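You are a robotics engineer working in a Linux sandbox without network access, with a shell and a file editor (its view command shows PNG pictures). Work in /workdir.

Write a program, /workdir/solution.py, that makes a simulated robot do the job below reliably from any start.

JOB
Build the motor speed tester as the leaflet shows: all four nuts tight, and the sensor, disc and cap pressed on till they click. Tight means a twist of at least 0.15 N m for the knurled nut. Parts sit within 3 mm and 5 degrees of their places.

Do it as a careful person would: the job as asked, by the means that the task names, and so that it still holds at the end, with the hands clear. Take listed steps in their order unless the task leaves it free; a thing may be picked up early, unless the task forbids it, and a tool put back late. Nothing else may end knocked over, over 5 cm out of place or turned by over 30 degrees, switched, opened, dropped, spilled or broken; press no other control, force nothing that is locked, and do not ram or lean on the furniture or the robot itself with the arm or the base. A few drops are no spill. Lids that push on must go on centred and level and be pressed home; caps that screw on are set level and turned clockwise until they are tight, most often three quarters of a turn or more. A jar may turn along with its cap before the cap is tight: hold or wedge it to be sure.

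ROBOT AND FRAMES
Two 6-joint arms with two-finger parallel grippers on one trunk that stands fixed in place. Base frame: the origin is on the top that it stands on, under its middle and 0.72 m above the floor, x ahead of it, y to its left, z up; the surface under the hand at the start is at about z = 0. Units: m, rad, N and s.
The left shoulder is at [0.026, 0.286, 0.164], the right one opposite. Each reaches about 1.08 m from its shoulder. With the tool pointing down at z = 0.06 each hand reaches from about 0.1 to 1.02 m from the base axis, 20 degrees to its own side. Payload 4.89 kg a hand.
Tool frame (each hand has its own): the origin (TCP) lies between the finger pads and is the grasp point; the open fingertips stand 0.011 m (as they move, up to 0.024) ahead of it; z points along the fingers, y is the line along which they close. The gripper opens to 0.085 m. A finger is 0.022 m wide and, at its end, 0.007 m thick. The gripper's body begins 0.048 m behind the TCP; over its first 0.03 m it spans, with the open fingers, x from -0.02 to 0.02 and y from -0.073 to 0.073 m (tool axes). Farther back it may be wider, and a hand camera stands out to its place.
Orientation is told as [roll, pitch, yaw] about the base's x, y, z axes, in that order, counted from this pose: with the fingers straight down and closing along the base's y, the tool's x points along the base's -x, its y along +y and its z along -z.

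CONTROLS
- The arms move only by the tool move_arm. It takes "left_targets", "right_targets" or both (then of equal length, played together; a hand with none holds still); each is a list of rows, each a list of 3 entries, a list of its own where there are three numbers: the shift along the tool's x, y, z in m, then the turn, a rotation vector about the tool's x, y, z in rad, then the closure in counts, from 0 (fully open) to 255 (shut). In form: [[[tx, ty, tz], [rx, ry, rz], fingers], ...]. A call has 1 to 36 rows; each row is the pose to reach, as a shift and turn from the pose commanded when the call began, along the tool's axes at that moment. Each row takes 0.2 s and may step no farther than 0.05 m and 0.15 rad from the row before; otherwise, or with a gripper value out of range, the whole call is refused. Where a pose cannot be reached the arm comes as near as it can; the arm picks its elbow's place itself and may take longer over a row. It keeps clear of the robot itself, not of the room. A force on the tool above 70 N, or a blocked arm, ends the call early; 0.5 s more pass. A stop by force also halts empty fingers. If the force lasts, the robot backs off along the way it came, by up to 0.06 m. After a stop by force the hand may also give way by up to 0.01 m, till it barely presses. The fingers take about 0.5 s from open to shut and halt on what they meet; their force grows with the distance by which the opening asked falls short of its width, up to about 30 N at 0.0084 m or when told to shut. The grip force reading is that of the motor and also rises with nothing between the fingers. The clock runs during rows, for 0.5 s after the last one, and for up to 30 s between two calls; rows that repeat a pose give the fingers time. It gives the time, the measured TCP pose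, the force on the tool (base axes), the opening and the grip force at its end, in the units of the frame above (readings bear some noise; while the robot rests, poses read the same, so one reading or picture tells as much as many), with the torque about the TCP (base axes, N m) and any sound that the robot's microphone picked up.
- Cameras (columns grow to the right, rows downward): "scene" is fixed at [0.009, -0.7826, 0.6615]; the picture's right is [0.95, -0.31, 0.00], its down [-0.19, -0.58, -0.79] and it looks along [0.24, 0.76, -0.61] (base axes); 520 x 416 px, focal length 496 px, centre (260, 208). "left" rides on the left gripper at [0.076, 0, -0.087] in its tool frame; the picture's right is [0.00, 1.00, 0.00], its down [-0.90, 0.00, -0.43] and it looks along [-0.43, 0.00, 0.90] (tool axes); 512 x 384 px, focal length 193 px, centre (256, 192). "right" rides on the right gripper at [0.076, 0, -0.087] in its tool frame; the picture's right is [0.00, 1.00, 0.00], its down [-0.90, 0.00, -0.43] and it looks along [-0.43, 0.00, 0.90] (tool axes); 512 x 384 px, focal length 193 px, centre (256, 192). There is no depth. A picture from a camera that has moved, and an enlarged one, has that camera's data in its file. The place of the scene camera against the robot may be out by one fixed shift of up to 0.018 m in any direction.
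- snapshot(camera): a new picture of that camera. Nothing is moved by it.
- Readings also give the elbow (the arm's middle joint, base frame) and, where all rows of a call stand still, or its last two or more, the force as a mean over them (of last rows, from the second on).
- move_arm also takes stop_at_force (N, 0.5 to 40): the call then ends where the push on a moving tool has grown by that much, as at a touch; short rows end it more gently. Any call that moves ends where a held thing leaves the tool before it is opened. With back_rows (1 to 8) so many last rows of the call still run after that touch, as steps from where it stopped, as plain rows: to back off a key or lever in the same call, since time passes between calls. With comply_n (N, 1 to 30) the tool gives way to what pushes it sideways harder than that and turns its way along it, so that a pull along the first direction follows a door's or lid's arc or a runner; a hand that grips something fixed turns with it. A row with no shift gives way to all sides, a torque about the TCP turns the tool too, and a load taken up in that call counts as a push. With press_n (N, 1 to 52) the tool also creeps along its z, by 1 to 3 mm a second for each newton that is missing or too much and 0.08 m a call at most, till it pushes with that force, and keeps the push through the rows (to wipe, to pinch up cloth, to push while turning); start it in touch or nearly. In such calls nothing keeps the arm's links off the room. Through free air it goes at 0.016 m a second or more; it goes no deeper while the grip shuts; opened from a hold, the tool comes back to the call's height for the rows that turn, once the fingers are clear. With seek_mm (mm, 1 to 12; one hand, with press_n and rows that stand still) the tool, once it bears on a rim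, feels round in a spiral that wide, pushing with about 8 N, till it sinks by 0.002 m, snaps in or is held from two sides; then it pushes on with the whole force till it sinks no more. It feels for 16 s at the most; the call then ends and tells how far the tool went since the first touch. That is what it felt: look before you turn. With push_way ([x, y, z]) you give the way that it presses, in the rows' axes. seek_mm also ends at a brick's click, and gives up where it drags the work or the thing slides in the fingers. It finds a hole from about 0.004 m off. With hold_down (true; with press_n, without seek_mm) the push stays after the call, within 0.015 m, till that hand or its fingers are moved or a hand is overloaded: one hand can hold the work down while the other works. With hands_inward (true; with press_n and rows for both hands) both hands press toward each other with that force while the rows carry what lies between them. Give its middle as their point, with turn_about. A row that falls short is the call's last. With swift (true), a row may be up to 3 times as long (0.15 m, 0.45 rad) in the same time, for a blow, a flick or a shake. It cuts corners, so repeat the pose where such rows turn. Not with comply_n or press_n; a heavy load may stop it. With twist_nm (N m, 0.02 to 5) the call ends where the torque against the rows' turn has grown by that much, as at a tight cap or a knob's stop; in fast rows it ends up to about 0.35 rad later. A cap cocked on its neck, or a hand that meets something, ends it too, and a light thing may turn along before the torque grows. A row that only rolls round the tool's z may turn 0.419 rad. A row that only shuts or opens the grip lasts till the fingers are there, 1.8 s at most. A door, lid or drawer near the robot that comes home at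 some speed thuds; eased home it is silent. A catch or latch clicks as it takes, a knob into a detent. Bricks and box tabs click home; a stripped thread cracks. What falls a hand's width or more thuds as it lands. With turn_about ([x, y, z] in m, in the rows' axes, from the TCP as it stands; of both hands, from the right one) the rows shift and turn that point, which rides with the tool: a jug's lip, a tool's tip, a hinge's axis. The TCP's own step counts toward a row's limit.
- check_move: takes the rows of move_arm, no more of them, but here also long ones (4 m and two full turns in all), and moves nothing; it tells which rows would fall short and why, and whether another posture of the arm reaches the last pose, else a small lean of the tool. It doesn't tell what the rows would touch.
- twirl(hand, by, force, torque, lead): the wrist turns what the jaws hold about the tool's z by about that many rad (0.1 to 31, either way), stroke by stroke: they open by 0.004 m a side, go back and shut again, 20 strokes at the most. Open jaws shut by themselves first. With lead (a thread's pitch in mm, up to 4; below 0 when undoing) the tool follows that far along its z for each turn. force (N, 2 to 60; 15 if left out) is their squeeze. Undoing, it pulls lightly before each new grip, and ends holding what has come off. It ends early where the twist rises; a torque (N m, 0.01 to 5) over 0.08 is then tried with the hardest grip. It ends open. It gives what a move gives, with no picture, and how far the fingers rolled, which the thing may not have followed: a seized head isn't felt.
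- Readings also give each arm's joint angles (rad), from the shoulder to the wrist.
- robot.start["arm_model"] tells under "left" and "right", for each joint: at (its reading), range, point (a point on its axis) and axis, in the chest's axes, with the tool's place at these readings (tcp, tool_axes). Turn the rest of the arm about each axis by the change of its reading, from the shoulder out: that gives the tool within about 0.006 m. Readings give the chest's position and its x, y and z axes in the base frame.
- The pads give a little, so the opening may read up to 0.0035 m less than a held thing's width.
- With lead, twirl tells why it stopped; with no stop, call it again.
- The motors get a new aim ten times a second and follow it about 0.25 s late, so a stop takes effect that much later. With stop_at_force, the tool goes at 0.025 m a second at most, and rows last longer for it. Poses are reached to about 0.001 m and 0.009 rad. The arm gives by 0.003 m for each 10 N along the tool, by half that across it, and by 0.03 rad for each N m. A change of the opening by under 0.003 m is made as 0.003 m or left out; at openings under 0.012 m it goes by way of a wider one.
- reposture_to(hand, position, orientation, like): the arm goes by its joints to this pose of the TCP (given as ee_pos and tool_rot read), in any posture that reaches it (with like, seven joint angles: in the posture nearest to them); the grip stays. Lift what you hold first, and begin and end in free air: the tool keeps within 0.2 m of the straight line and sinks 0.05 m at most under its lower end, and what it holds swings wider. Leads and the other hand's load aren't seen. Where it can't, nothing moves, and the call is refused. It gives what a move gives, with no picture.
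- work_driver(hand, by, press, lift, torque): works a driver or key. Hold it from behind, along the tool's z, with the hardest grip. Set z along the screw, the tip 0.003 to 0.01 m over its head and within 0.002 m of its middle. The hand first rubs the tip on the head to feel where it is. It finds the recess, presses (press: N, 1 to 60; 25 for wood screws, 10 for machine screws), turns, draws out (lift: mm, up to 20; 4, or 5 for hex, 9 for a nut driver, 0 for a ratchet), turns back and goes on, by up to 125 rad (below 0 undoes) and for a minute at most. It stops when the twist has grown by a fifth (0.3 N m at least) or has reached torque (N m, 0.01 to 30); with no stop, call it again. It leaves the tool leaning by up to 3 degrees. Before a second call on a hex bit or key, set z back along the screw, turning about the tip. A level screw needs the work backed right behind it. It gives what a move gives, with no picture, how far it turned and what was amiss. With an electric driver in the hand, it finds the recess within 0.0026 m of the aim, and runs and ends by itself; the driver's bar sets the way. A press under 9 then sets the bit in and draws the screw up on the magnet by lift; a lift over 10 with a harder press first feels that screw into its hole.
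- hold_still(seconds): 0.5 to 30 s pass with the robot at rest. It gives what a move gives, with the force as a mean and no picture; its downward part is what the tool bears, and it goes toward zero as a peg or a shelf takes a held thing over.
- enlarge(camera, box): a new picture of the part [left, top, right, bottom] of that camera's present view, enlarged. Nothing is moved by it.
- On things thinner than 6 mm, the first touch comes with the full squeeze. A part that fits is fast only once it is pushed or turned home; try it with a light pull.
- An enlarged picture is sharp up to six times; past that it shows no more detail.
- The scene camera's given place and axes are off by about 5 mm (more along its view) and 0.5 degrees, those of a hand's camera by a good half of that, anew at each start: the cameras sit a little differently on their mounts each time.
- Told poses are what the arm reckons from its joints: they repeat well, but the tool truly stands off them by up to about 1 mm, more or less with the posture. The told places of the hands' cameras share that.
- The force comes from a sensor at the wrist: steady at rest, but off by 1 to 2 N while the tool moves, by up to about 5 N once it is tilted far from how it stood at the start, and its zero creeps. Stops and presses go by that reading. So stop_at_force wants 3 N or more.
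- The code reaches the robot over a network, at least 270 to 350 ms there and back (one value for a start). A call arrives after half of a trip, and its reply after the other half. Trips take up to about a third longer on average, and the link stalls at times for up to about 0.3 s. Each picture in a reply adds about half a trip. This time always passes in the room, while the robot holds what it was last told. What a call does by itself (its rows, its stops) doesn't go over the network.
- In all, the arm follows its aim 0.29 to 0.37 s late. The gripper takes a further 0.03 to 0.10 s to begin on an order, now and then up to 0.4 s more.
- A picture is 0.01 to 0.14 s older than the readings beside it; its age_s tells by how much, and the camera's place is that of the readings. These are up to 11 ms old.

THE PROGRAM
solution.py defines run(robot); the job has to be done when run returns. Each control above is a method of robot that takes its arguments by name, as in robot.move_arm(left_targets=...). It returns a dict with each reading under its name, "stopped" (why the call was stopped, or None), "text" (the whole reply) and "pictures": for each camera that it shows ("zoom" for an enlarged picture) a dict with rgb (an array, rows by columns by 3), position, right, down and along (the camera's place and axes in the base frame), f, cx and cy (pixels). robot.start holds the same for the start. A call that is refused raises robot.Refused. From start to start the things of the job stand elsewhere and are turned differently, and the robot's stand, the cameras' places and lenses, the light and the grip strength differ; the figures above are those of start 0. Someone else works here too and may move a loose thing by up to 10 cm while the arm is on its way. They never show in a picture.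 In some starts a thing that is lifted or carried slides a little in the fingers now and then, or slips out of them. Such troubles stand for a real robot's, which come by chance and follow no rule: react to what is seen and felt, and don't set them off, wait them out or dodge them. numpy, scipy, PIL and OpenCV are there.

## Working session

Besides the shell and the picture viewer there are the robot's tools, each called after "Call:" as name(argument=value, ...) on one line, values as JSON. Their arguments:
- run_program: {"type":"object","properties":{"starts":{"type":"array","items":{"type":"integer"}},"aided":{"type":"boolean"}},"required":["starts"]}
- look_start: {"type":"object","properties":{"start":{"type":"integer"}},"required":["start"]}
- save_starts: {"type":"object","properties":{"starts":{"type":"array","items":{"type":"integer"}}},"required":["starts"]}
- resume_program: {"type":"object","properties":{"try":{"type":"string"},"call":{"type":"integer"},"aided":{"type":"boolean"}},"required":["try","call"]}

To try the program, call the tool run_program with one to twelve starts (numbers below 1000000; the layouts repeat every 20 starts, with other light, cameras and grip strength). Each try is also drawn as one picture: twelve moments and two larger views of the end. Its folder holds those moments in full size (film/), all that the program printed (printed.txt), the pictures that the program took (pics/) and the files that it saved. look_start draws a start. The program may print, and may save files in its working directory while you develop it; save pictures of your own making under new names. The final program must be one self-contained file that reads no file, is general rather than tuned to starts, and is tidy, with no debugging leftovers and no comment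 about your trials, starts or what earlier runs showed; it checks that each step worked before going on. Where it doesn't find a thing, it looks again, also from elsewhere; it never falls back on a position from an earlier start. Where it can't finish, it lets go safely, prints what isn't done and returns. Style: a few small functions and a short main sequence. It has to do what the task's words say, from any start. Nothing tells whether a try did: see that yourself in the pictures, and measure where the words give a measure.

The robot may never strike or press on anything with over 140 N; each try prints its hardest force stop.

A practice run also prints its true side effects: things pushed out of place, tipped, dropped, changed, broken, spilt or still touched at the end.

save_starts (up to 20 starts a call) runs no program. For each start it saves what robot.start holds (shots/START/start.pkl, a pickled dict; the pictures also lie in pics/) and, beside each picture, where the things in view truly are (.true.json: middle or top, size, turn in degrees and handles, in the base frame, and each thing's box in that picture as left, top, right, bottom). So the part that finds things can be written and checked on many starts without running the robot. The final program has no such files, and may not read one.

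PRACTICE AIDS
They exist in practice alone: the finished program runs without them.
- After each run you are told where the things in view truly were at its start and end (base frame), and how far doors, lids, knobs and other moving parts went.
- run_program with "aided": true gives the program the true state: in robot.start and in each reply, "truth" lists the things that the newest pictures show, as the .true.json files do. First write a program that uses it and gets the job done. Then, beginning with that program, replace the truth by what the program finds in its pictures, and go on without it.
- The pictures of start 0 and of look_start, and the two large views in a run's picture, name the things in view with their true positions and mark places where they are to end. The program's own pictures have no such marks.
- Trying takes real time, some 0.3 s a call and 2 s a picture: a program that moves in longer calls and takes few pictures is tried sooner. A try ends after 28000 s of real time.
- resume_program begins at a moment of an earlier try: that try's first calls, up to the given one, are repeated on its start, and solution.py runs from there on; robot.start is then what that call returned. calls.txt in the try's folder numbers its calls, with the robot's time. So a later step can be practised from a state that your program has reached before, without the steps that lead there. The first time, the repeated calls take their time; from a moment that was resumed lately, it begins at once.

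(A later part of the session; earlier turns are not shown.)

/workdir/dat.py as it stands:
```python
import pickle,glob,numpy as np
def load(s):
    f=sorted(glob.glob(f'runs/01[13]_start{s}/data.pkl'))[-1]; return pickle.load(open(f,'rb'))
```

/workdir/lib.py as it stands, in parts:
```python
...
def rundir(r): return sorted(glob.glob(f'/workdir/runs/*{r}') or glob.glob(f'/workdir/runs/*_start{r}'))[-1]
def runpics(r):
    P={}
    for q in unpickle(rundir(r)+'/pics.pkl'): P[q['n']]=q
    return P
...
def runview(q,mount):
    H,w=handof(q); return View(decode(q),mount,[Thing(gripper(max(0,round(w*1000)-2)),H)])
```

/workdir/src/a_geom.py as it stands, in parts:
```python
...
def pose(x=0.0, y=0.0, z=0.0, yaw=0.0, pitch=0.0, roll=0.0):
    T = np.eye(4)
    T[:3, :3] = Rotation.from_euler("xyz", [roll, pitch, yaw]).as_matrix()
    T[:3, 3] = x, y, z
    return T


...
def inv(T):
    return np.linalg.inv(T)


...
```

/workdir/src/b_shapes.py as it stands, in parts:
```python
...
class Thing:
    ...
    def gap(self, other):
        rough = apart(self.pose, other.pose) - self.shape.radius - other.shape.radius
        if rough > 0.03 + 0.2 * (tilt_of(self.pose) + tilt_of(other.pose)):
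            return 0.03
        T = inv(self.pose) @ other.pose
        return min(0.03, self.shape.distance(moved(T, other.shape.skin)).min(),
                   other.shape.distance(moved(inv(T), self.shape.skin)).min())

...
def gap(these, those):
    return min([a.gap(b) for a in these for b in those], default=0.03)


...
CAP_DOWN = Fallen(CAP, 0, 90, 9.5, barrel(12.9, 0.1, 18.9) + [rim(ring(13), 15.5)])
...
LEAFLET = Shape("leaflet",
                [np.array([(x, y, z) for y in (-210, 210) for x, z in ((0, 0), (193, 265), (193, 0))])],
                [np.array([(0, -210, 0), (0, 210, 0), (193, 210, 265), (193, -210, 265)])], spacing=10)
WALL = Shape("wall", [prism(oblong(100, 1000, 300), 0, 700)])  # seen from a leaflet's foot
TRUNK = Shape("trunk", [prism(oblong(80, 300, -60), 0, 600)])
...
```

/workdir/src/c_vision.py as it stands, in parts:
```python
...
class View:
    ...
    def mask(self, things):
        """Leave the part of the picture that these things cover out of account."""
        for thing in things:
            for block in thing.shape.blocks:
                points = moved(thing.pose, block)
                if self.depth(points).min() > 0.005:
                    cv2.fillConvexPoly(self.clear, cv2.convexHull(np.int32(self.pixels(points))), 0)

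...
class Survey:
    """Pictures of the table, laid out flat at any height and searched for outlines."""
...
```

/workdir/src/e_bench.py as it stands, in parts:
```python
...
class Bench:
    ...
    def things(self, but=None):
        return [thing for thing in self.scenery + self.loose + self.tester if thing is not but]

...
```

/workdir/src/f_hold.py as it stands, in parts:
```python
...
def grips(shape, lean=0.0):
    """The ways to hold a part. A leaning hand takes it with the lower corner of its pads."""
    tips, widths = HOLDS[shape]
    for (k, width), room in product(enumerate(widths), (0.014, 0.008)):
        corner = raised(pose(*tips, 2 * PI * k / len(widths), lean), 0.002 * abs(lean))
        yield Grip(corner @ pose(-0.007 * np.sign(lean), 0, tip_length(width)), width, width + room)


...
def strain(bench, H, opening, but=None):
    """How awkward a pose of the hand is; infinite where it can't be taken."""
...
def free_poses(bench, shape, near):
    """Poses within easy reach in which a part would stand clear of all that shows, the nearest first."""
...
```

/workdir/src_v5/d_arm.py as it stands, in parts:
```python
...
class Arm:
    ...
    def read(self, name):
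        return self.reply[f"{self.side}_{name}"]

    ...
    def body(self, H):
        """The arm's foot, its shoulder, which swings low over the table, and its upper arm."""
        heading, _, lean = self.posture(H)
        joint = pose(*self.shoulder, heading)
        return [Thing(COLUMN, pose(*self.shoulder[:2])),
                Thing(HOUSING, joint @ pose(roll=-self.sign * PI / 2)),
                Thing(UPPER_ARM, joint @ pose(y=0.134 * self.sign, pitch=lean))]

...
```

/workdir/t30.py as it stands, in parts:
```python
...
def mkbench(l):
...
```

```bash
cd /workdir && cat src/e_bench.py
```

```text
# ---------------------------------------------------------------- the bench

CAMERA = pose(-0.076, 0, 0.087)
TURNS = np.arange(24) * PI / 12
SAFE_Z = 0.145
STATIONS = (0.24, -0.29), (0.46, -0.29), (0.46, 0), (0.24, 0), (0.46, 0.29), (0.24, 0.29)
PARTS = {BOARD: 1, PLATE: 1, NUT: 4, MOTOR: 1, SENSOR: 1, DISC: 1, CAP: 1}
SEEN, SURE, PLAIN = 0.45, 0.65, 0.85  # shares of an outline that a picture has to show


class Bench:
    """The working arm, its camera, and all that is known to stand on the table."""

    def __init__(self, robot):
        self.robot, self.mount = robot, np.zeros(6)
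        self.middle = find_mat(View(robot.start["pictures"]["scene"], np.zeros(6)))
        sides = ("left", "right") if self.middle > 0 else ("right", "left")
        self.arm, self.idle = (Arm(robot, side) for side in sides)
        self.lens = View(robot.start["pictures"][self.arm.side], self.mount)
        self.lens.told = inv(self.arm.hand) @ self.lens.told
        self.scenery, self.loose, self.tester, self.held = [], [], [], None
        self.hazards, self.failed, self.survey, self.view, self.rounds = [], [], None, None, 0
        self.marks, self.changes = 1.0, []

    def things(self, but=None):
        return [thing for thing in self.scenery + self.loose + self.tester if thing is not but]

    def deck(self):
        """The part that tells best where the tester stands."""
        return [thing for thing in self.tester if thing.shape in (BASE, PLATE)][-1]

    def load(self, H):
        """What the hand holds, with the hand at H."""
        return [replace(self.held, pose=H @ self.held.pose)] if self.held else []

    def fingers(self, H):
        return Thing(gripper(round(1000 * max(self.arm.opening, self.arm.read("opening")))), H)

    def clearance(self, H):
        return gap([self.fingers(H)] + self.load(H), self.things())

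    def allows(self, H):
        """Whether the arm, with its load, can take this pose."""
        return (self.arm.reaches(H) and gap(self.load(H), self.arm.body(H)) > 0.02
                and self.arm.swings_clear(H, self.things() + self.hazards))

    def go(self, H):
        """Travel to H, high and wide enough for the hand and its load to clear everything."""
        hang, ways = max([0.025] + [-part.lowest() for part in self.load(pose())]), []
        for top, wide in product(np.arange(SAFE_Z, 0.3, 0.025) + hang, (0, 0.3, 0.42)):
            up, level, down = self.arm.way(H, top, wide)
            room = np.array([self.clearance(P) for P in level])
            if np.all(room > 0):
                ways.append((sum(room < 0.015) + sum(not self.allows(P) for P in level), up + level + down))
                if not ways[-1][0]:
                    break
        if not ways:
            raise OutOfReach("there is no clear way for the hand")
        self.arm.travel(min(ways, key=lambda way: way[0])[1])

    def look(self, thing=None, margin=0.012):
        """A picture from the hand; enlarged on the thing, if one is given."""
        arm = self.arm
        if thing is None:
            picture = self.robot.snapshot(camera=arm.side)["pictures"][arm.side]
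        else:
            points = moved(inv(arm.hand) @ thing.pose, thing.shape.edges)
            at, size = self.lens.pixels(points), np.array(self.lens.clear.shape[::-1])
            pad = margin * self.lens.focal / self.lens.depth(points).mean()
            half = np.clip(np.ptp(at, axis=0) / 2 + pad, size / 12, size / 2)
            middle = np.clip((at.min(0) + at.max(0)) / 2, half, size - half)
            box = [int(side) for side in np.r_[middle - half, middle + half]]
            picture = self.robot.enlarge(camera=arm.side, box=box)["pictures"]["zoom"]
        hand = Thing(gripper(max(0, round(1000 * arm.read("opening")) - 2)), arm.hand)
        return View(picture, self.mount, [hand] + arm.body(arm.hand))

    def viewpoint(self, thing, roll=0.0, rise=0.0, aside=0.0):
        """A free pose of the hand, with about that roll, whose camera looks down on the thing."""
        top = moved(thing.pose, [0, 0, thing.shape.height])
        height = rise + max(0.26 - top[2], 0.14, 2 * thing.shape.radius)
        options = []
        for yaw, lean, up in product(TURNS, (0, 0.2, 0.4, 0.6), (0, 0.1)):
            H = pose(*top, yaw, lean) @ pose(-0.1 * height, aside, height + up) @ inv(CAMERA)
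            if self.arm.posture(H):
                options.append((4 * lean + 30 * up + abs(self.arm.posture(H)[1] - roll), H))
        for _, H in sorted(options, key=lambda option: option[0]):
            if self.allows(H) and self.clearance(H) > 0.02:
                return H
        raise OutOfReach(f"there is no place from which to look at the {thing.shape.name}")

    def spot(self, thing, spread=None, margin=0.012):
        """The thing where a new picture from here shows it, or None."""
        self.view = self.look(thing, margin)
        seen = measure(thing, [self.view], spread, self.things(but=thing) + self.load(self.arm.hand))
        if seen.score > SEEN and (not seen.shape.smooth or self.view.shows_colour(seen)):
            return seen

    def inspect(self, thing, spread=None):
        """The thing where it is seen from close above, if need be from two sides, or None."""
        for roll, aside in (0, 0), (1.6, 0.04):
            self.go(self.viewpoint(thing, roll, aside=aside))
            if seen := self.spot(thing, spread, 0.03 if thing.shape.radius < 0.04 else 0.012):
                return seen

    def place_tester(self, deck):
        """Move the whole tester along with its deck."""
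        shift = deck.pose @ inv(self.deck().pose)
        if abs(yaw_of(shift)) > PI / 2:
            shift = deck.pose @ pose(yaw=PI) @ inv(self.deck().pose)
        for thing in self.tester:
            thing.pose = shift @ thing.pose

    def follow_tester(self):
        deck = self.spot(self.deck(), (0.004, 0.004, 0, 0, 0, 0.03))
        if not deck:
            raise Failed("the tester is not where it was")
        self.place_tester(deck)

    def calibrate_on(self, thing):
        views = []
        for stance in (0, 0.1, 0), (-1.6, 0, 0), (0, 0, 0.07), (0, 0, -0.07), (1.6, 0, 0):
            self.go(self.viewpoint(thing, *stance))
            views.append(self.look(thing, 0.02))
        calibrate(thing, views)

    def look_round(self):
        """Picture the table from the robot's middle outward, as far as the shoulder swings clear."""
        views, shift = [], 0.03 * np.sin(np.array([2, 1]) * self.rounds)
        self.rounds += 1
        for x, y in STATIONS + shift:
            H = pose(x, self.middle - self.arm.sign * y, 0.38, 0, 0.18) @ inv(CAMERA)
            if self.allows(H):
                self.go(H)
                views.append(self.look())
                views[-1].mask(views[-1].cover + self.load(H))
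                near = Survey(views, self.arm.shoulder[1], 0.206, (0.246, 0.4))
                self.hazards = [thing for shape, least in ((BASE, 0.42), (MOTOR, 0.5))
                                for thing in near.candidates(shape, 1) if thing.score > least]
        if not self.scenery:
            leaflets = find_leaflets(views, self.middle)
            wall = Thing(WALL, pose(np.median([leaflet.pose[0, 3] for leaflet in leaflets] or [0.45])))
            self.scenery = [wall, Thing(TRUNK, pose())] + self.idle.body(self.idle.hand) + leaflets
        for view in views:
            view.mask(self.scenery[2:])
        return views

    def find_base(self, views):
        for guess in Survey(views, self.middle).candidates(BASE, 4):
            if base := self.inspect(guess, (0.01, 0.01, 0.008, 0, 0, 0.06)):
                self.tester = [Thing(BASE, pose(*base.pose[:2, 3], 0, yaw_of(base.pose)))]
                return self.calibrate_on(self.deck())
        raise Failed("the base is not to be seen")

    def find_tester(self, views):
        """Look for the tester where it stood and then nearby. A part lying on it may hide it."""
        deck, before = self.deck(), replace(self.deck())
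        guesses = Survey(views, self.middle).candidates(deck.shape, 2, [deck.pose[2, 3].round(3)])
        for guess in [before] + [guess for guess in guesses if apart(guess.pose, deck.pose) < 0.15]:
            self.place_tester(guess)
            seen = self.inspect(deck, (0.01, 0.01, 0, 0, 0, 0.06))
            if seen and (guess is before or seen.score > SURE):
                return self.place_tester(seen)
        self.place_tester(before)

    def take_stock(self):
        """Look round, find the tester, and list the parts that lie loose and the places that changed."""
        hand, views = self.arm.hand, self.look_round()
        posts = [part for part in self.loose if part.shape is POST and part.pose[2, 3] < 0.004]
        self.loose = []
        (self.find_tester if self.tester else self.find_base)(views)
        for view in views:
            view.mask(self.tester)
        self.survey, self.hazards = Survey(views, self.middle), []
        self.changes = sorted(self.survey.changes(self.marks), key=partial(apart, hand))
        self.marks = np.minimum(self.marks, self.survey.marks())
        taken = [thing.shape.upright for thing in self.tester + self.load(pose())]
        for shape, count in PARTS.items():
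            self.loose += self.survey.candidates(shape, count - taken.count(shape))
        if taken.count(POST) < 4:
            self.loose += posts + [Thing(POST, self.loose[0].pose @ pose(x / 1000, y / 1000, 0.008))
                                   for x, y in PEGS]

    def picture(self, thing, aside=0.0):
        self.go(self.viewpoint(thing, aside=aside))
        self.view = self.look(thing, 0.02)
        return self.view

    def recognise(self, shape, place):
        """Such a part, standing or fallen, where close pictures show one about this place; or None."""
        view = self.picture(Thing(PATCH, pose(*place[:2, 3])))
        floors = [0.0, 0.012] + [0.112] * (self.deck().shape is PLATE and apart(place, self.deck().pose) < 0.15)
        guesses = Survey([view], place[1, 3], place[0, 3], (0.07, 0.07)).guesses(shape, floors)
        rough = [fit for fit in likeliest(guesses, [view], self.tester)
                 if all(apart(fit.pose, part.pose) > 0.008 for part in self.tester if part.shape is shape)]
        while rough:
            first = max(rough, key=lambda fit: fit.score - 5 * apart(fit.pose, place))
            here = [fit for fit in rough if apart(fit.pose, first.pose) < 0.02]
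            rough = [fit for fit in rough if fit not in here]
            if here[0].score < (0.7 if shape is POST else 0.55):
                continue
            views = [self.picture(here[0], aside) for aside in (0.04, -0.04)]
            for fit in likeliest(here[:5], views, self.tester)[:1]:
                if fit.score > (PLAIN if shape is POST else 0.6):
                    if fit.pose[2, 3] < 0.003 and tilt_of(fit.pose) < 0.07:
                        fit.pose = pose(*fit.pose[:2, 3], 0, yaw_of(fit.pose))
                    return self.enlist(fit)

    def find(self, part):
        """A part that is believed to lie loose, as it is seen from close by; None if it is not there."""
        self.loose = [thing for thing in self.loose if thing is not part]
        with suppress(OutOfReach):
            seen, shape = self.inspect(part), part.shape.upright
            if seen and (seen.score > PLAIN or not shape.falls):
                return self.enlist(seen)
            return self.recognise(shape, part.pose)

    def enlist(self, part):
        """List a part that the last picture shows, turned and the way up that its key tells."""
        shape = part.shape.upright
        if part.shape in OVERTURNED and self.view.mottled(replace(part, shape=OVERTURNED[shape])):
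            part.shape = OVERTURNED[shape]
        elif part.shape in (PLATE, MOTOR, DISC):
            poses, merits = key_merits(part, [self.view])
            part.pose = poses[merits.argmax()]
        self.loose = [part] + [thing for thing in self.loose if thing.shape.upright is not shape
                               or shape in (POST, NUT) and apart(thing.pose, part.pose) > 0.012]
        return part

    def strays(self, shape):
        """The parts of this shape that lie where the table has changed, or on the tester."""
        for place in self.changes + [self.deck().pose @ pose(x) for x in (-0.05, 0.05)]:
            with suppress(OutOfReach):
                yield self.recognise(shape, place)

    def find_all(self, shape, fell):
        """The loose parts of this shape, one by one. After a fall, the places that changed come first."""
        def others():
            yield from (self.find(guess) for guess in self.survey.candidates(shape, 3) if guess.score > 0.3)

        known = (self.find(part) for part in list(self.loose) if part.shape.upright is shape)
        strays = self.strays(shape)
        return filter(None, chain(strays, known, others()) if fell else chain(known, others(), strays))
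```

```bash
cd /workdir && cat src/f_hold.py
```

```text
# ---------------------------------------------------------------- taking hold and putting down

@dataclass
class Grip:
    """The hand's pose in a part's own axes, the width between the pads and the opening before."""
    pose: np.ndarray
    width: float
    opening: float


HOLDS = {  # where the fingertips meet, and the widths at even turns round the part
    BASE: ((-0.08, 0, 0.045), [0.006] * 2),
    POST: ((0, 0, 0.068), [0.015] * 4),
    PLATE: ((0, 0, 0.001), [0.058] * 2),
    NUT: ((0, 0, 0.004), [0.022] * 24),
    MOTOR: ((0, -0.001, 0.089), [0.008, 0.010] * 2),
    SENSOR: ((0, 0, 0.009), [0.028, 0.022] * 2),
    DISC: ((0, 0, 0.0055), [0.025] * 24),
    CAP: ((0, 0, 0.003), [0.026] * 24),
    POST_DOWN: ((0, 0, 0.002), [0.015] * 2),
    MOTOR_DOWN: ((-0.06, 0, 0.009), [0.034] * 2),
    NUT_LEANING: ((0, 0, 0.004), [0.022] * 2),
    NUT_DOWN: ((0.001, 0, 0.0045), [0.022, 0.014] * 2),
    NUT_OVER: ((0, 0, 0.002), [0.022] * 24),
    CAP_DOWN: ((0.001, 0, 0.006), [0.026, 0.019] * 2),
    CAP_OVER: ((0, 0, 0.003), [0.026] * 24),
    SENSOR_LEANING: ((0, 0, 0.005), [0.028] * 2),
    SENSOR_DOWN: ((0, 0, 0.005), [0.028] * 2),
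    SENSOR_STEEP: ((0, 0, 0.009), [0.022] * 2),
    SENSOR_ON_END: ((0, 0, 0.008), [0.022] * 2),
    SENSOR_OVER: ((0, 0, 0.003), [0.028] * 2),
}
LEANS = 0, 0.25, -0.25, 0.45, -0.45, 0.65, -0.65, 0.85, -0.85
SHIFTS = {POST_DOWN: (0.017, -0.017, 0.034, -0.034), MOTOR_DOWN: (0.015, 0.03, -0.012)}


def grips(shape, lean=0.0):
    """The ways to hold a part. A leaning hand takes it with the lower corner of its pads."""
    tips, widths = HOLDS[shape]
    for (k, width), room in product(enumerate(widths), (0.014, 0.008)):
        corner = raised(pose(*tips, 2 * PI * k / len(widths), lean), 0.002 * abs(lean))
        yield Grip(corner @ pose(-0.007 * np.sign(lean), 0, tip_length(width)), width, width + room)


def shifted_grips(shape):
    """Upright grips beside the middle, for a part that lies close to something else."""
    if shape in SHIFTS:
        return [replace(grip, pose=pose(x) @ grip.pose) for grip in grips(shape) for x in SHIFTS[shape]]
    return [replace(grip, pose=grip.pose @ pose(x)) for grip in grips(shape) for x in (0.007, -0.007)]


def tipping_grips(shape):
    """The grips of a hand that leans toward a fallen part's top, and will set it down leaning back."""
    half = (tilt_of(shape.lie) - tilt_of(shape.tipped.lie)) / 2
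    return [grip for lean in (half + 0.15, half + 0.05) for grip in grips(shape, lean)
            if not shape.period or abs(wrap(yaw_of(grip.pose), shape.period)) < 0.1]


def strain(bench, H, opening, but=None):
    """How awkward a pose of the hand is; infinite where it can't be taken."""
    if not all(bench.allows(H @ pose(z=back)) for back in (0, 0.06, 0.12)):
        return np.inf
    hands = [Thing(gripper(round(1000 * opening)), H @ pose(z=back)) for back in (0, 0.04, 0.08)]
    room = gap(hands, bench.things(but))
    if room < 0.001 or hands[0].lowest() < -0.002:
        return np.inf
    return 0.01 / room + 0.1 * bench.arm.posture(H)[1] ** 2


def clutter(view, H, opening):
    """How much there is to be seen where the fingers would come down."""
    ys = opening / 2 + np.arange(0.001, 0.017, 0.001)
    spots = np.array(list(product(np.arange(-0.013, 0.014, 0.001), np.r_[-ys, ys], [-0.02])))
    return np.linalg.norm(lookup(view.field, view.pixels(moved(H, spots))[None]), axis=2).mean()


def ranked_grips(bench, part, *choices):
    """The grips that can take the part from where it lies and have not failed there; of each choice, easy ones first."""
    def cost(grip):
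        H = part.pose @ grip.pose
        for failed in bench.failed:
            miss = abs(step_to(H, failed.pose))
            if grip.opening == failed.opening and miss[:3].max() < 0.004 and miss[3:].max() < 0.1:
                return np.inf
        return (strain(bench, H, grip.opening, part) + 8 * clutter(bench.view, H, grip.opening)
                + 0.006 / (grip.opening - grip.width))

    for choice in choices:
        options = sorted(((cost(grip), grip) for grip in choice), key=lambda pair: pair[0])
        yield from (grip for price, grip in options if price < np.inf)


def grasp(bench, part, grip):
    """Close the fingers on a part, after a last look at it."""
    arm = bench.arm
    arm.opening = grip.opening
    bench.failed.append(replace(grip, pose=part.pose @ grip.pose))
    bench.go(part.pose @ grip.pose @ pose(z=0.12))
    arm.straight(part.pose @ grip.pose @ pose(z=0.045))
    seen = bench.spot(part, (0.003, 0.003, 0, 0, 0, part.shape.play[5] / 4))
    if not seen:
        raise Failed(f"the {part.shape.name} is no longer there")
    H = seen.pose @ grip.pose
    arm.straight(H @ pose(z=0.035))
    if not arm.straight(H, stop_at_force=6) and step_to(H, arm.hand)[2] > 0.002:
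        raise Failed("something is in the fingers' way")
    arm.set_fingers(0)
    if abs(arm.read("opening") - grip.width) > 0.003:
        raise Failed(f"the fingers did not close on the {part.shape.name}")
    bench.failed.pop()
    x, _, z = step_to(arm.hand, H)[:3]
    return Thing(part.shape, pose(x, 0, z) @ inv(grip.pose), pivot=grip.pose)


def pick(bench, part, grip):
    arm = bench.arm
    bench.held = grasp(bench, part, grip)
    bench.loose.remove(part)
    H = arm.aim
    arm.straight(raised(H, 0.025), stop_at_force=15)
    if not arm.straight(H @ pose(z=0.08) if tilt_of(H) < 0.1 else raised(H @ pose(z=0.05), 0.025)):
        raise Failed(f"the {part.shape.name} did not come along")


def measure_held(bench):
    """See how the part sits in the fingers, and whether it has slid along them."""
    hand = bench.arm.hand
    part = bench.load(hand)[0]
    views, turn = [bench.look(part)], min(0.02, part.shape.period)
    if part.shape in (POST, SENSOR):  # between the pads, their size does not tell their depth
        seen = measure(part, views, (0.004, 0.002, 0, 0, 0, turn))
        if seen.score < SEEN or step_to(part.pose @ part.pivot, seen.pose @ part.pivot)[0] < -0.0022:
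            seen = measure(part, views, (0.0001, 0.002, 0.012, 0, 0, turn))
    else:
        seen = measure(part, views, (0.004, 0.003, 0.008, 0, 0.05 * (part.shape.radius > 0.04), turn))
    if seen.score < SEEN:
        raise Failed(f"the {part.shape.name} does not sit well in the fingers")
    bench.held.pose = inv(hand) @ seen.pose


def let_go(bench):
    """Open the fingers a little and draw back."""
    bench.held = None
    bench.arm.set_fingers(bench.arm.read("opening") + 0.008)
    bench.arm.straight(bench.arm.aim @ pose(z=0.06), stop_at_force=20)


def free_poses(bench, shape, near):
    """Poses within easy reach in which a part would stand clear of all that shows, the nearest first."""
    places = np.array(list(product(np.arange(0.15, 0.56, 0.015), bench.middle + np.arange(-0.4, 0.4, 0.015))))
    places = places[np.linalg.norm(places - bench.arm.shoulder[:2], axis=1) > 0.28 + shape.radius / 2]
    footprint = shape.skin[np.unique((shape.skin[:, :2] / 0.008).round(), axis=0, return_index=True)[1]]
    rooms = np.array([bench.survey.room(places[:, None] + moved(pose(yaw=yaw), footprint)[:, :2]).min(1)
                      for yaw in TURNS[::2]]).T.clip(0, 0.035)
    for k in np.argsort(np.linalg.norm(places - near[:2, 3], axis=1) - 20 * rooms.max(1)):
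        if rooms[k].max() > 0.008:
            yield [pose(*places[k], 0, yaw) for yaw in TURNS[::2][rooms[k] > 0.8 * rooms[k].max()]]


def put_down(bench, keep_free=()):
    """Set the held part down on a free place; a fallen one so that it can be tipped up from there."""
    arm, shape = bench.arm, bench.held.shape
    onward = tipping_grips(shape) if shape is not shape.upright else []

    def options():
        for poses in free_poses(bench, shape, arm.aim):
            poses = [P for P in poses if gap([Thing(shape, P)], [*bench.things(), *keep_free]) > 0.025]
            hands = [P @ inv(bench.held.pose) for P in poses]
            hands = [raised(H, max(0, -bench.fingers(H).lowest())) for H in hands]
            strains = [strain(bench, H, arm.read("opening") + 0.008) for H in hands]
            for k in np.argsort(strains):
                if strains[k] < np.inf and (not onward or any(strain(bench, poses[k] @ grip.pose, grip.opening) < 1.2
                                                              for grip in onward[::4])):
                    yield hands[k]

    H = next(options(), None)
    if H is None:
        raise Failed(f"there is no room to put the {shape.name} down")
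    bench.go(raised(H, 0.04))
    arm.straight(raised(H, -0.005), stop_at_force=4)
    if arm.hand[2, 3] - H[2, 3] > 0.015:
        raise Failed(f"something lies under the {shape.name}")
    foot = bench.load(arm.hand)[0].pose
    let_go(bench)
    bench.loose.insert(0, Thing(shape, pose(*foot[:2, 3], 0, yaw_of(foot))))
    return bench.loose[0]


def move_aside(bench, part, keep_free=()):
    """Take a part from an awkward place, with the hand leaning as far as it must, to an easy one."""
    upright, *leaning = (grips(part.shape, lean) for lean in LEANS)
    for grip in ranked_grips(bench, part, upright, shifted_grips(part.shape), *leaning):
        pick(bench, part, grip)
        return put_down(bench, keep_free)


def tip_up(bench, part):
    """Turn a fallen part back toward upright, by a quarter turn at the most."""
    shape = part.shape
    for grip in ranked_grips(bench, part, tipping_grips(shape)) if shape is not shape.upright else []:
        pick(bench, part, grip)
        tipped = pose(yaw=yaw_of(grip.pose)) @ shape.lie @ inv(shape.tipped.lie)
        bench.held = Thing(shape.tipped, bench.held.pose @ tipped)
        return put_down(bench)


# ---------------------------------------------------------------- making room to work

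def stud_reach(bench, base, studs=STUDS):
    """How far the nearest of these studs is from the arm's own axis, with the base at this pose."""
    return np.hypot(*(moved(base, rim(studs, 0) / 1000) - bench.arm.shoulder)[:, :2].T).min()


def swing(bench, base, way):
    """Poses of the base as it turns about its far end, until its near end is in easy reach."""
    path = [base.pose]
    while stud_reach(bench, path[-1], STUDS[:2]) < 0.262 and len(path) < 45:
        path.append(path[-1] @ pose(0.08, yaw=0.045 * way) @ pose(-0.08))
    return path


def stud_grips(bench, base, path):
    """The low grips on a near stud that the hand can keep all along this path."""
    fixed = [thing for thing in bench.things(but=base) if thing.shape.height > 0.04]
    for lean, side in product(LEANS[3:], (0.025, -0.025)):
        for grip in grips(BASE, lean):
            grip.pose = pose(y=side) @ grip.pose
            hands = [Thing(gripper(20), P @ grip.pose) for P in path[::-3]]
            if (strain(bench, base.pose @ grip.pose, grip.opening) < np.inf
                    and all(bench.arm.reaches(hand.pose) for hand in hands) and gap(hands, fixed) > 0.005):
                yield grip


def draw_out(bench, base):
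    """Swing the base's near end out to where the hand can stand upright over it."""
    base.pose = min((base.pose, base.pose @ pose(yaw=PI)), key=lambda P: stud_reach(bench, P, STUDS[:2]))
    plans = []
    for path in swing(bench, base, 1), swing(bench, base, -1):
        swept = [Thing(BASE, P) for P in path[:0:-3]]
        in_way = [thing for thing in bench.things(but=base) if gap(swept, [thing]) < 0.012]
        grip = next(stud_grips(bench, base, path), None)
        if grip and all(thing.shape in (NUT, MOTOR, SENSOR, DISC, CAP) for thing in in_way):
            plans.append((len(path) + 8 * len(in_way), path, swept, in_way, grip))
    if not plans:
        raise Failed("there is no room to draw the base out")
    _, path, swept, in_way, grip = min(plans, key=lambda plan: plan[0])
    bench.robot.note("DRAG", base, len(path), Thing(BASE, path[-1]), Thing(BASE, grip.pose), *in_way)
    for part in filter(None, map(bench.find, in_way)):
        if not move_aside(bench, part, swept):
            raise Failed(f"the {part.shape.name} is in the base's way")
    hold = grasp(bench, base, grip)
    bench.arm.follow([bench.arm.aim @ hold.pose @ inv(path[0]) @ P @ inv(hold.pose) for P in path])
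    end = bench.arm.hand @ hold.pose
    base.pose = pose(*end[:2, 3], 0, yaw_of(end))
    let_go(bench)


def make_room(bench):
    """Clear the sweep of the arm's shoulder, and bring the base within easy reach."""
    outmost = pose(0.24, bench.middle - bench.arm.sign * 0.35, 0.3)
    for _ in range(4):
        motors = [part for part in bench.loose if part.shape is MOTOR]
        if not bench.arm.swings_clear(outmost, motors):
            if motor := bench.find(motors[0]):
                move_aside(bench, motor)
        elif len(bench.tester) == 1 and stud_reach(bench, bench.deck().pose) < 0.245:
            draw_out(bench, bench.deck())
        else:
            return
        bench.take_stock()
    raise Failed("there is no room for the arm to work")


def gather(bench):
    """Bring parts out from beside the arm's foot, before the tester bars the way there."""
    near = [part for part in bench.loose if apart(part.pose, pose(*bench.arm.shoulder)) < 0.17]
    for part in filter(None, map(bench.find, near)):
        move_aside(bench, part)
```

```bash
cd /workdir && cat src/g_build.py; cat dev.py; cat x_fall2.py
```

```text
# ---------------------------------------------------------------- building

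@dataclass(eq=False)
class Step:
    """A part, the part that takes it, its seat there, and how deep it goes in.

    Proud is how far above its seat it comes to rest before it is screwed or pressed home.
    """
    shape: Shape
    host: Shape
    seat: np.ndarray
    ways_round: int
    depth: float
    proud: float = 0.0


POST_STEPS = [Step(POST, BASE, pose(x / 1000, y / 1000, 0.014), 4, 0.106, 0.001) for x, y in STUDS]
STEPS = (POST_STEPS + [Step(PLATE, BASE, pose(z=0.104), 2, 0.016)]
         + [Step(NUT, BASE, pose(x / 1000, y / 1000, 0.112), 24, 0.008, 0.0055) for x, y in STUDS]
         + [Step(MOTOR, PLATE, pose(z=-0.061), 1, 0.076),
            Step(SENSOR, PLATE, pose(-0.039, 0, 0.001), 2, 0.007, 0.002),
            Step(DISC, MOTOR, pose(z=0.086), 1, 0.032, 0.002),
            Step(CAP, DISC, pose(z=0.018), 24, 0.014, 0.002)])
ATTEMPTS = 7


def seats(bench, step):
    """The poses in which the step's part may end."""
    host = next(thing for thing in bench.tester if thing.shape is step.host)
    return [host.pose @ step.seat @ pose(yaw=2 * PI * k / step.ways_round) for k in range(step.ways_round)]


def nearest_seat(bench, step, P):
    return min(seats(bench, step), key=lambda seat: abs(yaw_of(inv(seat) @ P)))


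def height(bench, step):
    """How far the held part is above its seat."""
    return (bench.load(bench.arm.hand)[0].pose - seats(bench, step)[0])[2, 3]


def easiest_seat(bench, step, hand, width):
    """The seat that is easiest to serve with the hand so placed on the part, or None."""
    options = [(strain(bench, seat @ hand, width + 0.008), seat) for seat in seats(bench, step)]
    cost, seat = min(options, key=lambda option: option[0])
    return seat if cost < np.inf else None


def fetch(bench, step, again):
    """Take up the step's part in such a way that it can go on its seat; if need be, stand it up first."""
    for part in bench.find_all(step.shape, fell=again):
        for _ in range(8):
            if part.shape is step.shape:
                leans = LEANS[:5] if step.shape is PLATE else [0]
                for grip in ranked_grips(bench, part, *(grips(part.shape, lean) for lean in leans)):
                    if easiest_seat(bench, step, grip.pose, grip.width) is not None:
                        return pick(bench, part, grip)
            placed = tip_up(bench, part) or move_aside(bench, part)
            part = placed and bench.find(placed)
            if not part:
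                break
    raise Failed(f"no {step.shape.name} is to be seen within reach")


def line_up(bench, step):
    """Bring the held part just over its seat, going by fresh pictures of both."""
    def over_seat(height):
        return raised(nearest_seat(bench, step, seat) @ inv(bench.held.pose), step.depth + height)

    seat = easiest_seat(bench, step, inv(bench.held.pose), bench.arm.read("opening"))
    if seat is None:
        raise Failed(f"the {step.shape.name} can't be brought to its seat")
    H = over_seat(0.03)
    if step.shape.radius > 0.04:
        H = max((H @ pose(y=aside) for aside in (0.085, -0.085)),
                key=lambda P: bench.allows(P) * bench.clearance(P))
    bench.go(H)
    bench.follow_tester()
    measure_held(bench)
    if apart(H, over_seat(0)) > 0.01:
        bench.arm.straight(over_seat(0.03))
    bench.arm.straight(over_seat(0.005))


def lower(bench, step):
    """Lower the part on to its seat, feeling for the hole wherever it catches."""
    arm = bench.arm
    for _ in range(4):
        arm.straight(raised(arm.aim, -height(bench, step) - 0.004), stop_at_force=8)
        before = height(bench, step)
        bench.robot.note("LEFT", step.shape.name, (1000 * step_to(nearest_seat(bench, step, bench.load(arm.hand)[0].pose), bench.load(arm.hand)[0].pose)).round(1))
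        if before < step.proud + 0.0025:
            return
        arm.press(15, seek_mm=4)
        bench.robot.note("SOUGHT", step.shape.name, (1000 * step_to(nearest_seat(bench, step, bench.load(arm.hand)[0].pose), bench.load(arm.hand)[0].pose)).round(1))
        if before - height(bench, step) < 0.001:
            measure_held(bench)
    raise Failed(f"the {step.shape.name} does not go in")


def tighten(bench, step):
    """Run the nut down its stud until it is both down and tight."""
    arm = bench.arm
    for _ in range(6):
        arm.hear(bench.robot.twirl(hand=arm.side, by=31, torque=0.25, lead=1.0))
        bench.robot.note("TWIRLED", height(bench, step) * 1000, arm.reply["stopped"])
        if "twist" in (arm.reply["stopped"] or "") and height(bench, step) < 0.0025:
            return
        z = arm.aim[2, 3] + max(0, 0.001 - height(bench, step))
        arm.straight(pose(*seats(bench, step)[0][:2, 3], z, yaw_of(arm.aim)))
    raise Failed("the nut does not come tight")


def click_home(bench, step):
    """Press the held part on until it clicks."""
    arm = bench.arm
    for force in 35, 50:
        arm.press(force)
        bench.robot.note("PRESSED", step.shape.name, height(bench, step) * 1000, arm.sounds)
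        if re.search("snap|click", " ".join(arm.sounds)):
            return
    raise Failed(f"the {step.shape.name} did not click")


def look_at_seat(bench, step):
    """The step's part as it is seen on its seat, or None."""
    shape = step.shape
    bench.tester.append(Thing(shape, seats(bench, step)[0]))
    try:
        part = bench.inspect(bench.tester[-1], (0.004, 0.004, 0.008 * (shape is not NUT), 0, 0, shape.play[5]))
        if not part or part.score < SURE and not (shape is NUT and bench.view.shows_colour(part)):
            return None
        if shape is not PLATE:
            bench.follow_tester()
        return part
    finally:
        bench.tester.pop()


def take_at_seat(bench, step):
    """Take hold of the part again if it is on its seat already, and turn it square."""
    part = look_at_seat(bench, step)
    for grip in ranked_grips(bench, part, grips(step.shape)) if part else []:
        bench.held = grasp(bench, part, grip)
        seat = nearest_seat(bench, step, part.pose)
        if abs(yaw_of(inv(seat) @ part.pose)) > 0.03 and step.ways_round < 24:
            bench.arm.straight(raised(seat, height(bench, step)) @ inv(bench.held.pose))
        return True
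    return False


def confirm(bench, step, foot):
    """See that the part, let go of at this pose, sits in its place; then count it to the tester."""
    part = look_at_seat(bench, step)
    if not part:
        raise Failed(f"the {step.shape.name} is not on its seat")
    seat = nearest_seat(bench, step, foot)
    miss = step_to(seat, part.pose)
    askew = wrap(miss[5], step.shape.period) if step.shape.period else 0
    bench.robot.note("CONFIRM", step.shape.name, (miss[:3] * 1000).round(1), np.degrees(askew).round(1))
    if np.hypot(*miss[:2]) > 0.0027 or miss[2] > 0.003 or abs(askew) > 0.055:
        raise Failed(f"the {step.shape.name} does not sit true")
    bench.tester.append(Thing(step.shape, seat @ pose(*miss[:2], 0, askew)))
    bench.arm.sounds.clear()


def turned_posts(bench):
    """The steps whose posts no longer stand square, before the plate covers them."""
    bench.go(bench.viewpoint(bench.deck()))
    bench.follow_tester()
    for step in POST_STEPS:
        seat = seats(bench, step)[0]
        post = min(bench.tester, key=lambda thing: apart(thing.pose, seat))
        seen = bench.spot(post, (0.003, 0.003, 0, 0, 0, 0.7))
        if not seen or abs(wrap(yaw_of(inv(seat) @ seen.pose), PI / 2)) > 0.07:
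            bench.tester.remove(post)
            return [step]
    return []


def fit(bench, step, again):
    """Take the step's part, set it on its seat, make it fast, and see that it sits there."""
    if bench.held or not (again and take_at_seat(bench, step)):
        if not bench.held:
            fetch(bench, step, again)
        line_up(bench, step)
        bench.arm.sounds.clear()
    lower(bench, step)
    foot = bench.load(bench.arm.hand)[0].pose
    if step.shape is NUT:
        tighten(bench, step)
    if step.shape in (SENSOR, DISC, CAP):
        click_home(bench, step)
    let_go(bench)
    confirm(bench, step, foot)


def back_off(bench):
    """Draw the hand back, letting go of whatever does not come along."""
    arm = bench.arm
    with suppress(Failed):
        if bench.held and arm.read("opening") > 0.003:
            if arm.straight(raised(arm.aim, 0.04), stop_at_force=12):
                return
    let_go(bench)


def get_ready(bench, step, mishaps):
    """Know how things stand. After a mishap, draw back and look round anew."""
    if mishaps:
        back_off(bench)
    if mishaps or not bench.survey:
        bench.idle.stand_aside()
        bench.take_stock()
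    if bench.held and (mishaps % 2 == 0 or bench.held.shape is not step.shape or tilt_of(bench.held.pose) > 0.1):
        put_down(bench)
    if not bench.held:
        make_room(bench)


def withdraw(bench):
    """Put down what the hand still holds, and lift the hand clear."""
    with suppress(Failed, bench.robot.Refused):
        back_off(bench)
        if bench.held:
            put_down(bench)
        bench.arm.straight(raised(bench.arm.aim, max(0, 0.28 - bench.arm.aim[2, 3])))


def run(robot):
    bench, todo, begun, mishaps = Bench(robot), list(STEPS), [], 0
    while todo and mishaps < ATTEMPTS and len(begun) < 3 * len(STEPS):
        try:
            get_ready(bench, todo[0], mishaps)
            if not begun and not bench.held:
                gather(bench)
            if todo[0].shape is PLATE and not bench.held:
                todo[:0] = turned_posts(bench)
            begun.append(todo[0])
            fit(bench, todo[0], again=begun.count(todo[0]) > 1)
            todo, mishaps = todo[1:], 0
        except (Failed, robot.Refused) as trouble:
            print(f"While at the {todo[0].shape.name}: {trouble}.")
            mishaps += 1
    withdraw(bench)
    print("Not fitted: " + ", ".join(step.shape.name for step in todo) if todo else "The tester is built.")


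# ---------------------------------------------------------------- development only
import resource as _res, pickle as _pk, time as _time, traceback as _tb, sys as _sys
_R=[None]
def _fmt(x):
    if isinstance(x,Thing):
        P=x.pose; return f"<{x.shape.name} {(P[:3,3]*1000).round(1).tolist()} yaw{np.degrees(yaw_of(P)):.1f} tilt{np.degrees(tilt_of(P)):.1f} s{x.score:.2f}>"
    if isinstance(x,np.ndarray): return str(x.round(4).tolist())
    return str(x)
class _Logged:
    def __init__(s, robot):
        s._r=robot; s.start=robot.start; s.Refused=robot.Refused; s._n=0; s._f=open('log.txt','w'); s.truth=robot.start.get('truth'); s.last=None
    def note(s,*a):
        print('##',*map(_fmt,a),file=s._f,flush=True)
    def __getattr__(s,name):
        fn=getattr(s._r,name)
        def call(**kw):
            s._n+=1
            short={k:(f'{len(v)} rows last {np.round(v[-1][0],4).tolist()} {np.round(v[-1][1],3).tolist()} {v[-1][2]}' if k.endswith('targets') else v) for k,v in kw.items()}
            st=[f.name for f in _tb.extract_stack()[:-1] if f.name not in('w','run','call','follow','<module>','<listcomp>') and 'solution' in f.filename]
            print(f'[{s._n}] {name} {short} <{"/".join(st[-3:])}> cpu={_time.process_time():.0f} rss={_res.getrusage(0).ru_maxrss//1024}',file=s._f)
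            try: r=fn(**kw)
            except Exception as e:
                print('   EXC',e,file=s._f,flush=True); raise
            side=next((k[:-8] for k in kw if k.endswith('_targets')),kw.get('hand'))
            skip=('joint angles','elbow','chest')+(('left_' if side=='right' else 'right_',) if side else ())
            if name not in('snapshot','enlarge'): print('    '+' | '.join(l for l in r['text'].split('\n') if l and not any(k in l for k in skip)).replace(f'{side}_',''),file=s._f,flush=True)
            for k,p in r.get('pictures',{}).items():
                q={a:b for a,b in p.items()}; q['rgb']=cv2.imencode('.jpg',p['rgb'][...,::-1],[1,97])[1]; q['n']=s._n; q['kind']=k; q['truth']=r.get('truth'); q['hand']=s.last
                with open('pics.pkl','ab') as f: _pk.dump(q,f)
            if 'left_ee_pos' in r: s.last={k:v for k,v in r.items() if k.startswith(('left_','right_'))}
            if r.get('truth'): s.truth=r['truth']
            return r
        return call
_vinit=View.__init__
def _vi(s,picture,mount,cover=()):
    _vinit(s,picture,mount,cover); s.n=_R[0]._n if _R[0] else 0
View.__init__=_vi
_measure=measure
def measure(thing,views,spread=None,others=()):
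    r=_measure(thing,views,spread,others)
    if _QUIET is not None: _QUIET.append(r)
    elif thing.shape is not LEAFLET:
        d=step_to(thing.pose@thing.pivot,r.pose@thing.pivot)
        _R[0].note('M',_sys._getframe(2 if _sys._getframe(1).f_code.co_name=='spot' else 1).f_code.co_name,[v.n for v in views],r,'d',(d[:3]*1000).round(1),np.degrees(d[3:]).round(1))
        with open('fits.pkl','ab') as f: _pk.dump(dict(who=_sys._getframe(1).f_code.co_name,n=[v.n for v in views],name=_KN.get(thing.shape,thing.shape.name),before=thing.pose,pose=r.pose,pivot=thing.pivot,score=r.score,mount=views[0].mount.copy(),spread=spread,others=[(o.shape.name,o.pose) for o in others]),f)
    return r
_cal=calibrate
def calibrate(thing,views):
    _cal(thing,views); _R[0].note('CAL',thing,(views[0].mount*1000).round(1))
_km=key_merits
def key_merits(thing,views):
    r=_km(thing,views); _R[0].note('KEY',thing.shape.name,np.sort(r[1])[::-1][:3].round(2)); return r
def _finit(s,*a):
    Exception.__init__(s,*a); _R[0].note('FAILED',*a)
Failed.__init__=_finit
class _P(_pk.Pickler):
    def persistent_id(s,o):
        if isinstance(o,Shape) and o.name!='hand': return ('shape',next(k for k,v in globals().items() if v is o))
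        if isinstance(o,_Logged): return ('robot',)
        if isinstance(o,(Bench,Arm,Thing,View)) and False: return None
        if isinstance(o,type) and o.__module__==__name__: return ('cls',o.__name__)
        if isinstance(o,Survey):
            e,seen=o.edges(0.0); return ('survey',o.grid[0,0],o.grid.shape,np.packbits(seen&(np.linalg.norm(cv2.blur(e,(2,2)),axis=2)<.4)))
class _U(_pk.Unpickler):
    def persistent_load(s,p):
        if p[0]=='shape': return globals()[p[1]]
        if p[0]=='cls': return globals()[p[1]]
        if p[0]=='survey':
            o=Survey([],0); n,m,_=p[2]; o.grid=p[1]+CELL*np.dstack(np.meshgrid(np.arange(m),np.arange(n))); o.layers[0.0]=np.zeros((n,m,2),np.float32),np.unpackbits(p[3])[:n*m].reshape(n,m)>0; return o
        return _R[0] if p[0]=='robot' else None
def _state(bench):
    import copy
    b=copy.copy(bench); b.view=None; b.marks=np.float16(b.marks).round(1); b.arm=copy.copy(b.arm); b.idle=copy.copy(b.idle); b.arm.reply=b.idle.reply=None
    b.lens=copy.copy(b.lens); b.lens.colour=b.lens.tone=b.lens.field=None; b.lens.clear=np.uint8(b.lens.clear)
    import io,zlib
    h=io.BytesIO(); _P(h).dump(b); open(f'state_{_R[0]._n}.z','wb').write(zlib.compress(h.getvalue()))
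_fit=fit
def fit(bench,step,again):
    _R[0].note('STEP',len(bench.tester),step.shape.name,'after call',_R[0]._n,'t',bench.arm.reply['time']); _state(bench)
    if _STOP and len(bench.tester)>=_STOP: raise _Stop
    return _fit(bench,step,again)
class _Stop(Exception): pass
_STOP=None
_ts=Bench.take_stock
def _ts2(s):
    _ts(s); _R[0].note('STOCK',*[f'{t.shape.name[:5]}({t.pose[0,3]*1000:.0f},{t.pose[1,3]*1000:.0f}){t.score:.2f}' for t in s.loose if t.shape is not POST])
Bench.take_stock=_ts2
_RESUME=None
_Bench=Bench
_binit=Bench.__init__
def _bi(s,robot):
    if _RESUME is None: return _binit(s,robot)
    import io,zlib,base64
    b=_U(io.BytesIO(zlib.decompress(base64.b64decode(_RESUME[1])))).load(); robot._n=_RESUME[0]
    b.arm.reply=b.idle.reply=robot.start; robot.last={k:v for k,v in robot.start.items() if k.startswith(('left_','right_'))}
    s.__dict__.update(b.__dict__); s.__dict__.setdefault('rounds',1); s.__dict__.setdefault('tried',[]); STEPS[:]=STEPS[len(s.tester)-1:]
    s.survey.candidates=lambda *a:[]
Bench.__init__=_bi
_run=run
def run(robot):
    _R[0]=_Logged(robot)
    with suppress(_Stop): _run(_R[0])
_KN={v:k for k,v in list(globals().items()) if isinstance(v,Fallen)}
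def _fmt(x,_f=_fmt): return _f(x).replace(x.shape.name,_KN[x.shape]) if isinstance(x,Thing) and x.shape in _KN else _f(x)
_rec=Bench.recognise
def _rec2(s,shape,place):
    global _QUIET
    _QUIET=[]
    try: r=_rec(s,shape,place)
    finally: q,_QUIET=_QUIET,None
    _R[0].note('RECOG',_R[0]._n,shape.name,(place[:2,3]*1000).round(),r,[(_KN.get(t.shape,'UP'),round(float(t.score),2)) for t in sorted(q,key=lambda t:-t.score)[:3]]); return r
Bench.recognise=_rec2
_QUIET=None
_pd=put_down
def put_down(bench,keep_free=()):
    r=_pd(bench,keep_free); _R[0].note('PUT',r); return r
ATTEMPTS=3
_NM={POST:'square post',NUT:'knurled nut',SENSOR:'speed sensor',CAP:'shaft cap',MOTOR:'test motor',DISC:'striped disc',PLATE:'top plate'}
def _tr(shape): return [(t['centre'],t['tilt']) for t in _R[0].truth if t['name']==_NM[shape]]
_P0={POST:.35,PLATE:.5,NUT:.5}; _DROP=[None]; _DONE=[]; _DICE=[None]
def tighten(bench,step): bench.arm.hear(bench.robot.twirl(hand=bench.arm.side,by=3,torque=.25,lead=1.0))
def turned_posts(bench): return []
_travel=Arm.travel
def _trav(s,path):
    if _DROP[0] is None: return _travel(s,path)
    shape,_DROP[0]=_DROP[0],None
    k=int(_DICE[0].integers(1,len(path)+1)); k0=max(0,k-20); s.follow(path[:k0])
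    part=(path+path[-1:]*3)[k0:k+3]; rows=s.rows(part); w=s.read('opening')+.012
    for row in rows[s.side+'_targets'][k-k0:]: row[2]=int(255*(1-min(w,.085)/.085))
    s.opening=min(w,.085); r=s.robot.move_arm(**rows); s.reply=r; s.aim=s.hand
    _R[0].note('DROPPED',shape.name,f'{k}/{len(path)}',s.hand[:3,3].round(3)); _B[0].held=None; raise Failed('let fall')
Arm.travel=_trav
_lu=line_up; _B=[None]
def line_up(bench,step):
    if step not in _DONE:
        _DONE.append(step)
        if _DICE[0].random()<_P0.get(step.shape,.7): _DROP[0]=step.shape
    return _lu(bench,step)
def _run(robot):
    bench,todo,begun,mishaps=Bench(robot),list(STEPS),[],0; _B[0]=bench
    _DICE[0]=np.random.default_rng(int(robot.start['pictures']['scene']['rgb'].sum())%99991)
    while todo and len(begun)<50:
        try:
            get_ready(bench,todo[0],mishaps)
            if mishaps: robot.note('LANDED',todo[0].shape.name,_tr(todo[0].shape),'changes',[(P[:2,3]*1000).round().tolist() for P in bench.changes])
            if not begun and not bench.held: gather(bench)
            begun.append(todo[0]); fit(bench,todo[0],again=begun.count(todo[0])>1)
            robot.note('FITTED',todo[0].shape.name,mishaps); todo,mishaps=todo[1:],0
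        except (Failed,robot.Refused) as e:
            _DROP[0]=None; robot.note('ERR',todo[0].shape.name,e); mishaps+=1
            if mishaps>ATTEMPTS:
                lost=todo.pop(0).shape; robot.note('LOST',lost.name); mishaps=1
                if lost is PLATE: break
                if lost in(MOTOR,DISC): todo=[s for s in todo if s.shape is SENSOR]
    withdraw(bench)
```

```bash
cd /workdir && cat lib.py && cat > t54.py <<'E'
from t30 import *
import re
l=3
b=mkbench(l)
r='024_start103'; L=open(rundir(r)+'/log.txt').read(); P=runpics(r)
ns=[int(m) for m in re.findall(r'\[(\d+)\] snapshot.*look_round',L)][:6]; vs=[runview(P[n],np.zeros(6)) for n in ns]
for v in vs: v.mask(v.cover)
b.survey=Survey(vs,b.middle); b.scenery=[t for t in b.scenery if t.shape is LEAFLET]+[Thing(WALL,pose(.53)),Thing(TRUNK,pose())]+b.idle.body(pose(*b.idle.shoulder[:2],.35,-1.4*b.idle.sign)@pose(.485-.065*b.idle.sign))
s=CAP_DOWN
g=next(grips(s)); b.held=Thing(s,inv(g.pose)); b.arm.aim=pose(.2,b.middle+.25,.15)
print(b.middle,ns)
n=0
for poses in free_poses(b,s,b.arm.aim):
    P=poses[0]; print(P[:2,3],[(t.shape.name,round(Thing(s,P).gap(t),3)) for t in b.things() if Thing(s,P).gap(t)<.03], strain(b,P@g.pose,.034)); n+=1
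    if n>8: break
E
python3 t54.py
```

```text
import glob
for _f in sorted(glob.glob('/workdir/src/[a-y]_*.py')): exec(compile(open(_f).read(),_f,'exec'))
from dat import load
import pickle,time,sys
np.set_printoptions(precision=4,suppress=True,linewidth=170)
def hand_of(pic):
    C=np.eye(4); C[:3]=np.transpose([pic[k] for k in("right","down","along","position")])
    M=np.eye(4); a=np.arctan2(.43,.9); M[:3]=np.array([[0,1,0],[np.cos(a),0,np.sin(a)],[np.sin(a),0,-np.cos(a)],[-.076,0,.087]]).T
    return C@inv(M)
def mkview(pic,mount=None,w=85): return View(pic,np.zeros(6) if mount is None else mount,[Thing(gripper(w),hand_of(pic))])
NAMES={'steel base':BASE,'top plate':PLATE,'square post':POST,'test motor':MOTOR,'speed sensor':SENSOR,'striped disc':DISC,'shaft cap':CAP,'knurled nut':NUT}
def show(view,things,scale=1):
    im=np.uint8(view.colour[...,::-1]).copy(); im[view.clear<.5]=im[view.clear<.5]//2+np.uint8([60,0,0])
    im=cv2.resize(im,None,fx=scale,fy=scale)
    for t in things:
        vis=view.visible(t)
        for (u,v),s in zip(view.pixels(moved(t.pose,t.shape.edges)),vis):
            if s: cv2.circle(im,(int(u*scale*8-4),int(v*scale*8-4)),8,(0,0,255),-1,cv2.LINE_AA,3)
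    return im
def tile(ims,n,name='pics/g.png'):
    H=max(i.shape[0] for i in ims);W=max(i.shape[1] for i in ims); ims=[np.pad(i,((0,H-i.shape[0]),(0,W-i.shape[1]),(0,0))) for i in ims]
    while len(ims)%n: ims.append(ims[0]*0)
    cv2.imwrite(name,np.vstack([np.hstack(ims[i:i+n]) for i in range(0,len(ims),n)]))
class FakeRobot:
    def __init__(s,n): s.start=pickle.load(open(f'/workdir/shots/{n%20}/start.pkl','rb'))
def armview(pic,mount,arm,w=85):
    H=hand_of(pic); v=View(pic,mount); v.mask([Thing(gripper(w),H)]+(arm.body(H) if arm.posture(H) else [])); return v
SH={(k if isinstance(s,Fallen) else s.name):s for k,s in list(globals().items()) if isinstance(s,Shape)}
def unpickle(f):
    out=[]
    try:
        with open(f,'rb') as h:
            while True: out.append(pickle.load(h))
    except (EOFError,FileNotFoundError): return out
def rundir(r): return sorted(glob.glob(f'/workdir/runs/*{r}') or glob.glob(f'/workdir/runs/*_start{r}'))[-1]
def runpics(r):
    P={}
    for q in unpickle(rundir(r)+'/pics.pkl'): P[q['n']]=q
    return P
def runfits(r): return unpickle(rundir(r)+'/fits.pkl')
def decode(q): return dict(q,rgb=cv2.imdecode(q['rgb'],1)[...,::-1].copy())
def handof(q):
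    h=q['hand']; side=min(('left','right'),key=lambda s:np.linalg.norm(np.subtract(h[s+'_ee_pos'],q['position'])))
    return pose(*h[side+'_ee_pos'],*h[side+'_tool_rot'][::-1]),h[side+'_opening']
def runview(q,mount):
    H,w=handof(q); return View(decode(q),mount,[Thing(gripper(max(0,round(w*1000)-2)),H)])
-0.19999999999999907 [4, 6, 8, 10, 12, 14]
[0.15 0.12] [] inf
[0.15  0.105] [] inf
[0.3   0.015] [] inf
[0.3  0.03] [] inf
[0.315 0.03 ] [] inf
[0.315 0.015] [('peg board', np.float64(0.021))] inf
[ 0.33  -0.105] [('peg board', np.float64(0.03))] inf
[0.165 0.12 ] [] inf
[0.3 0. ] [] inf
```

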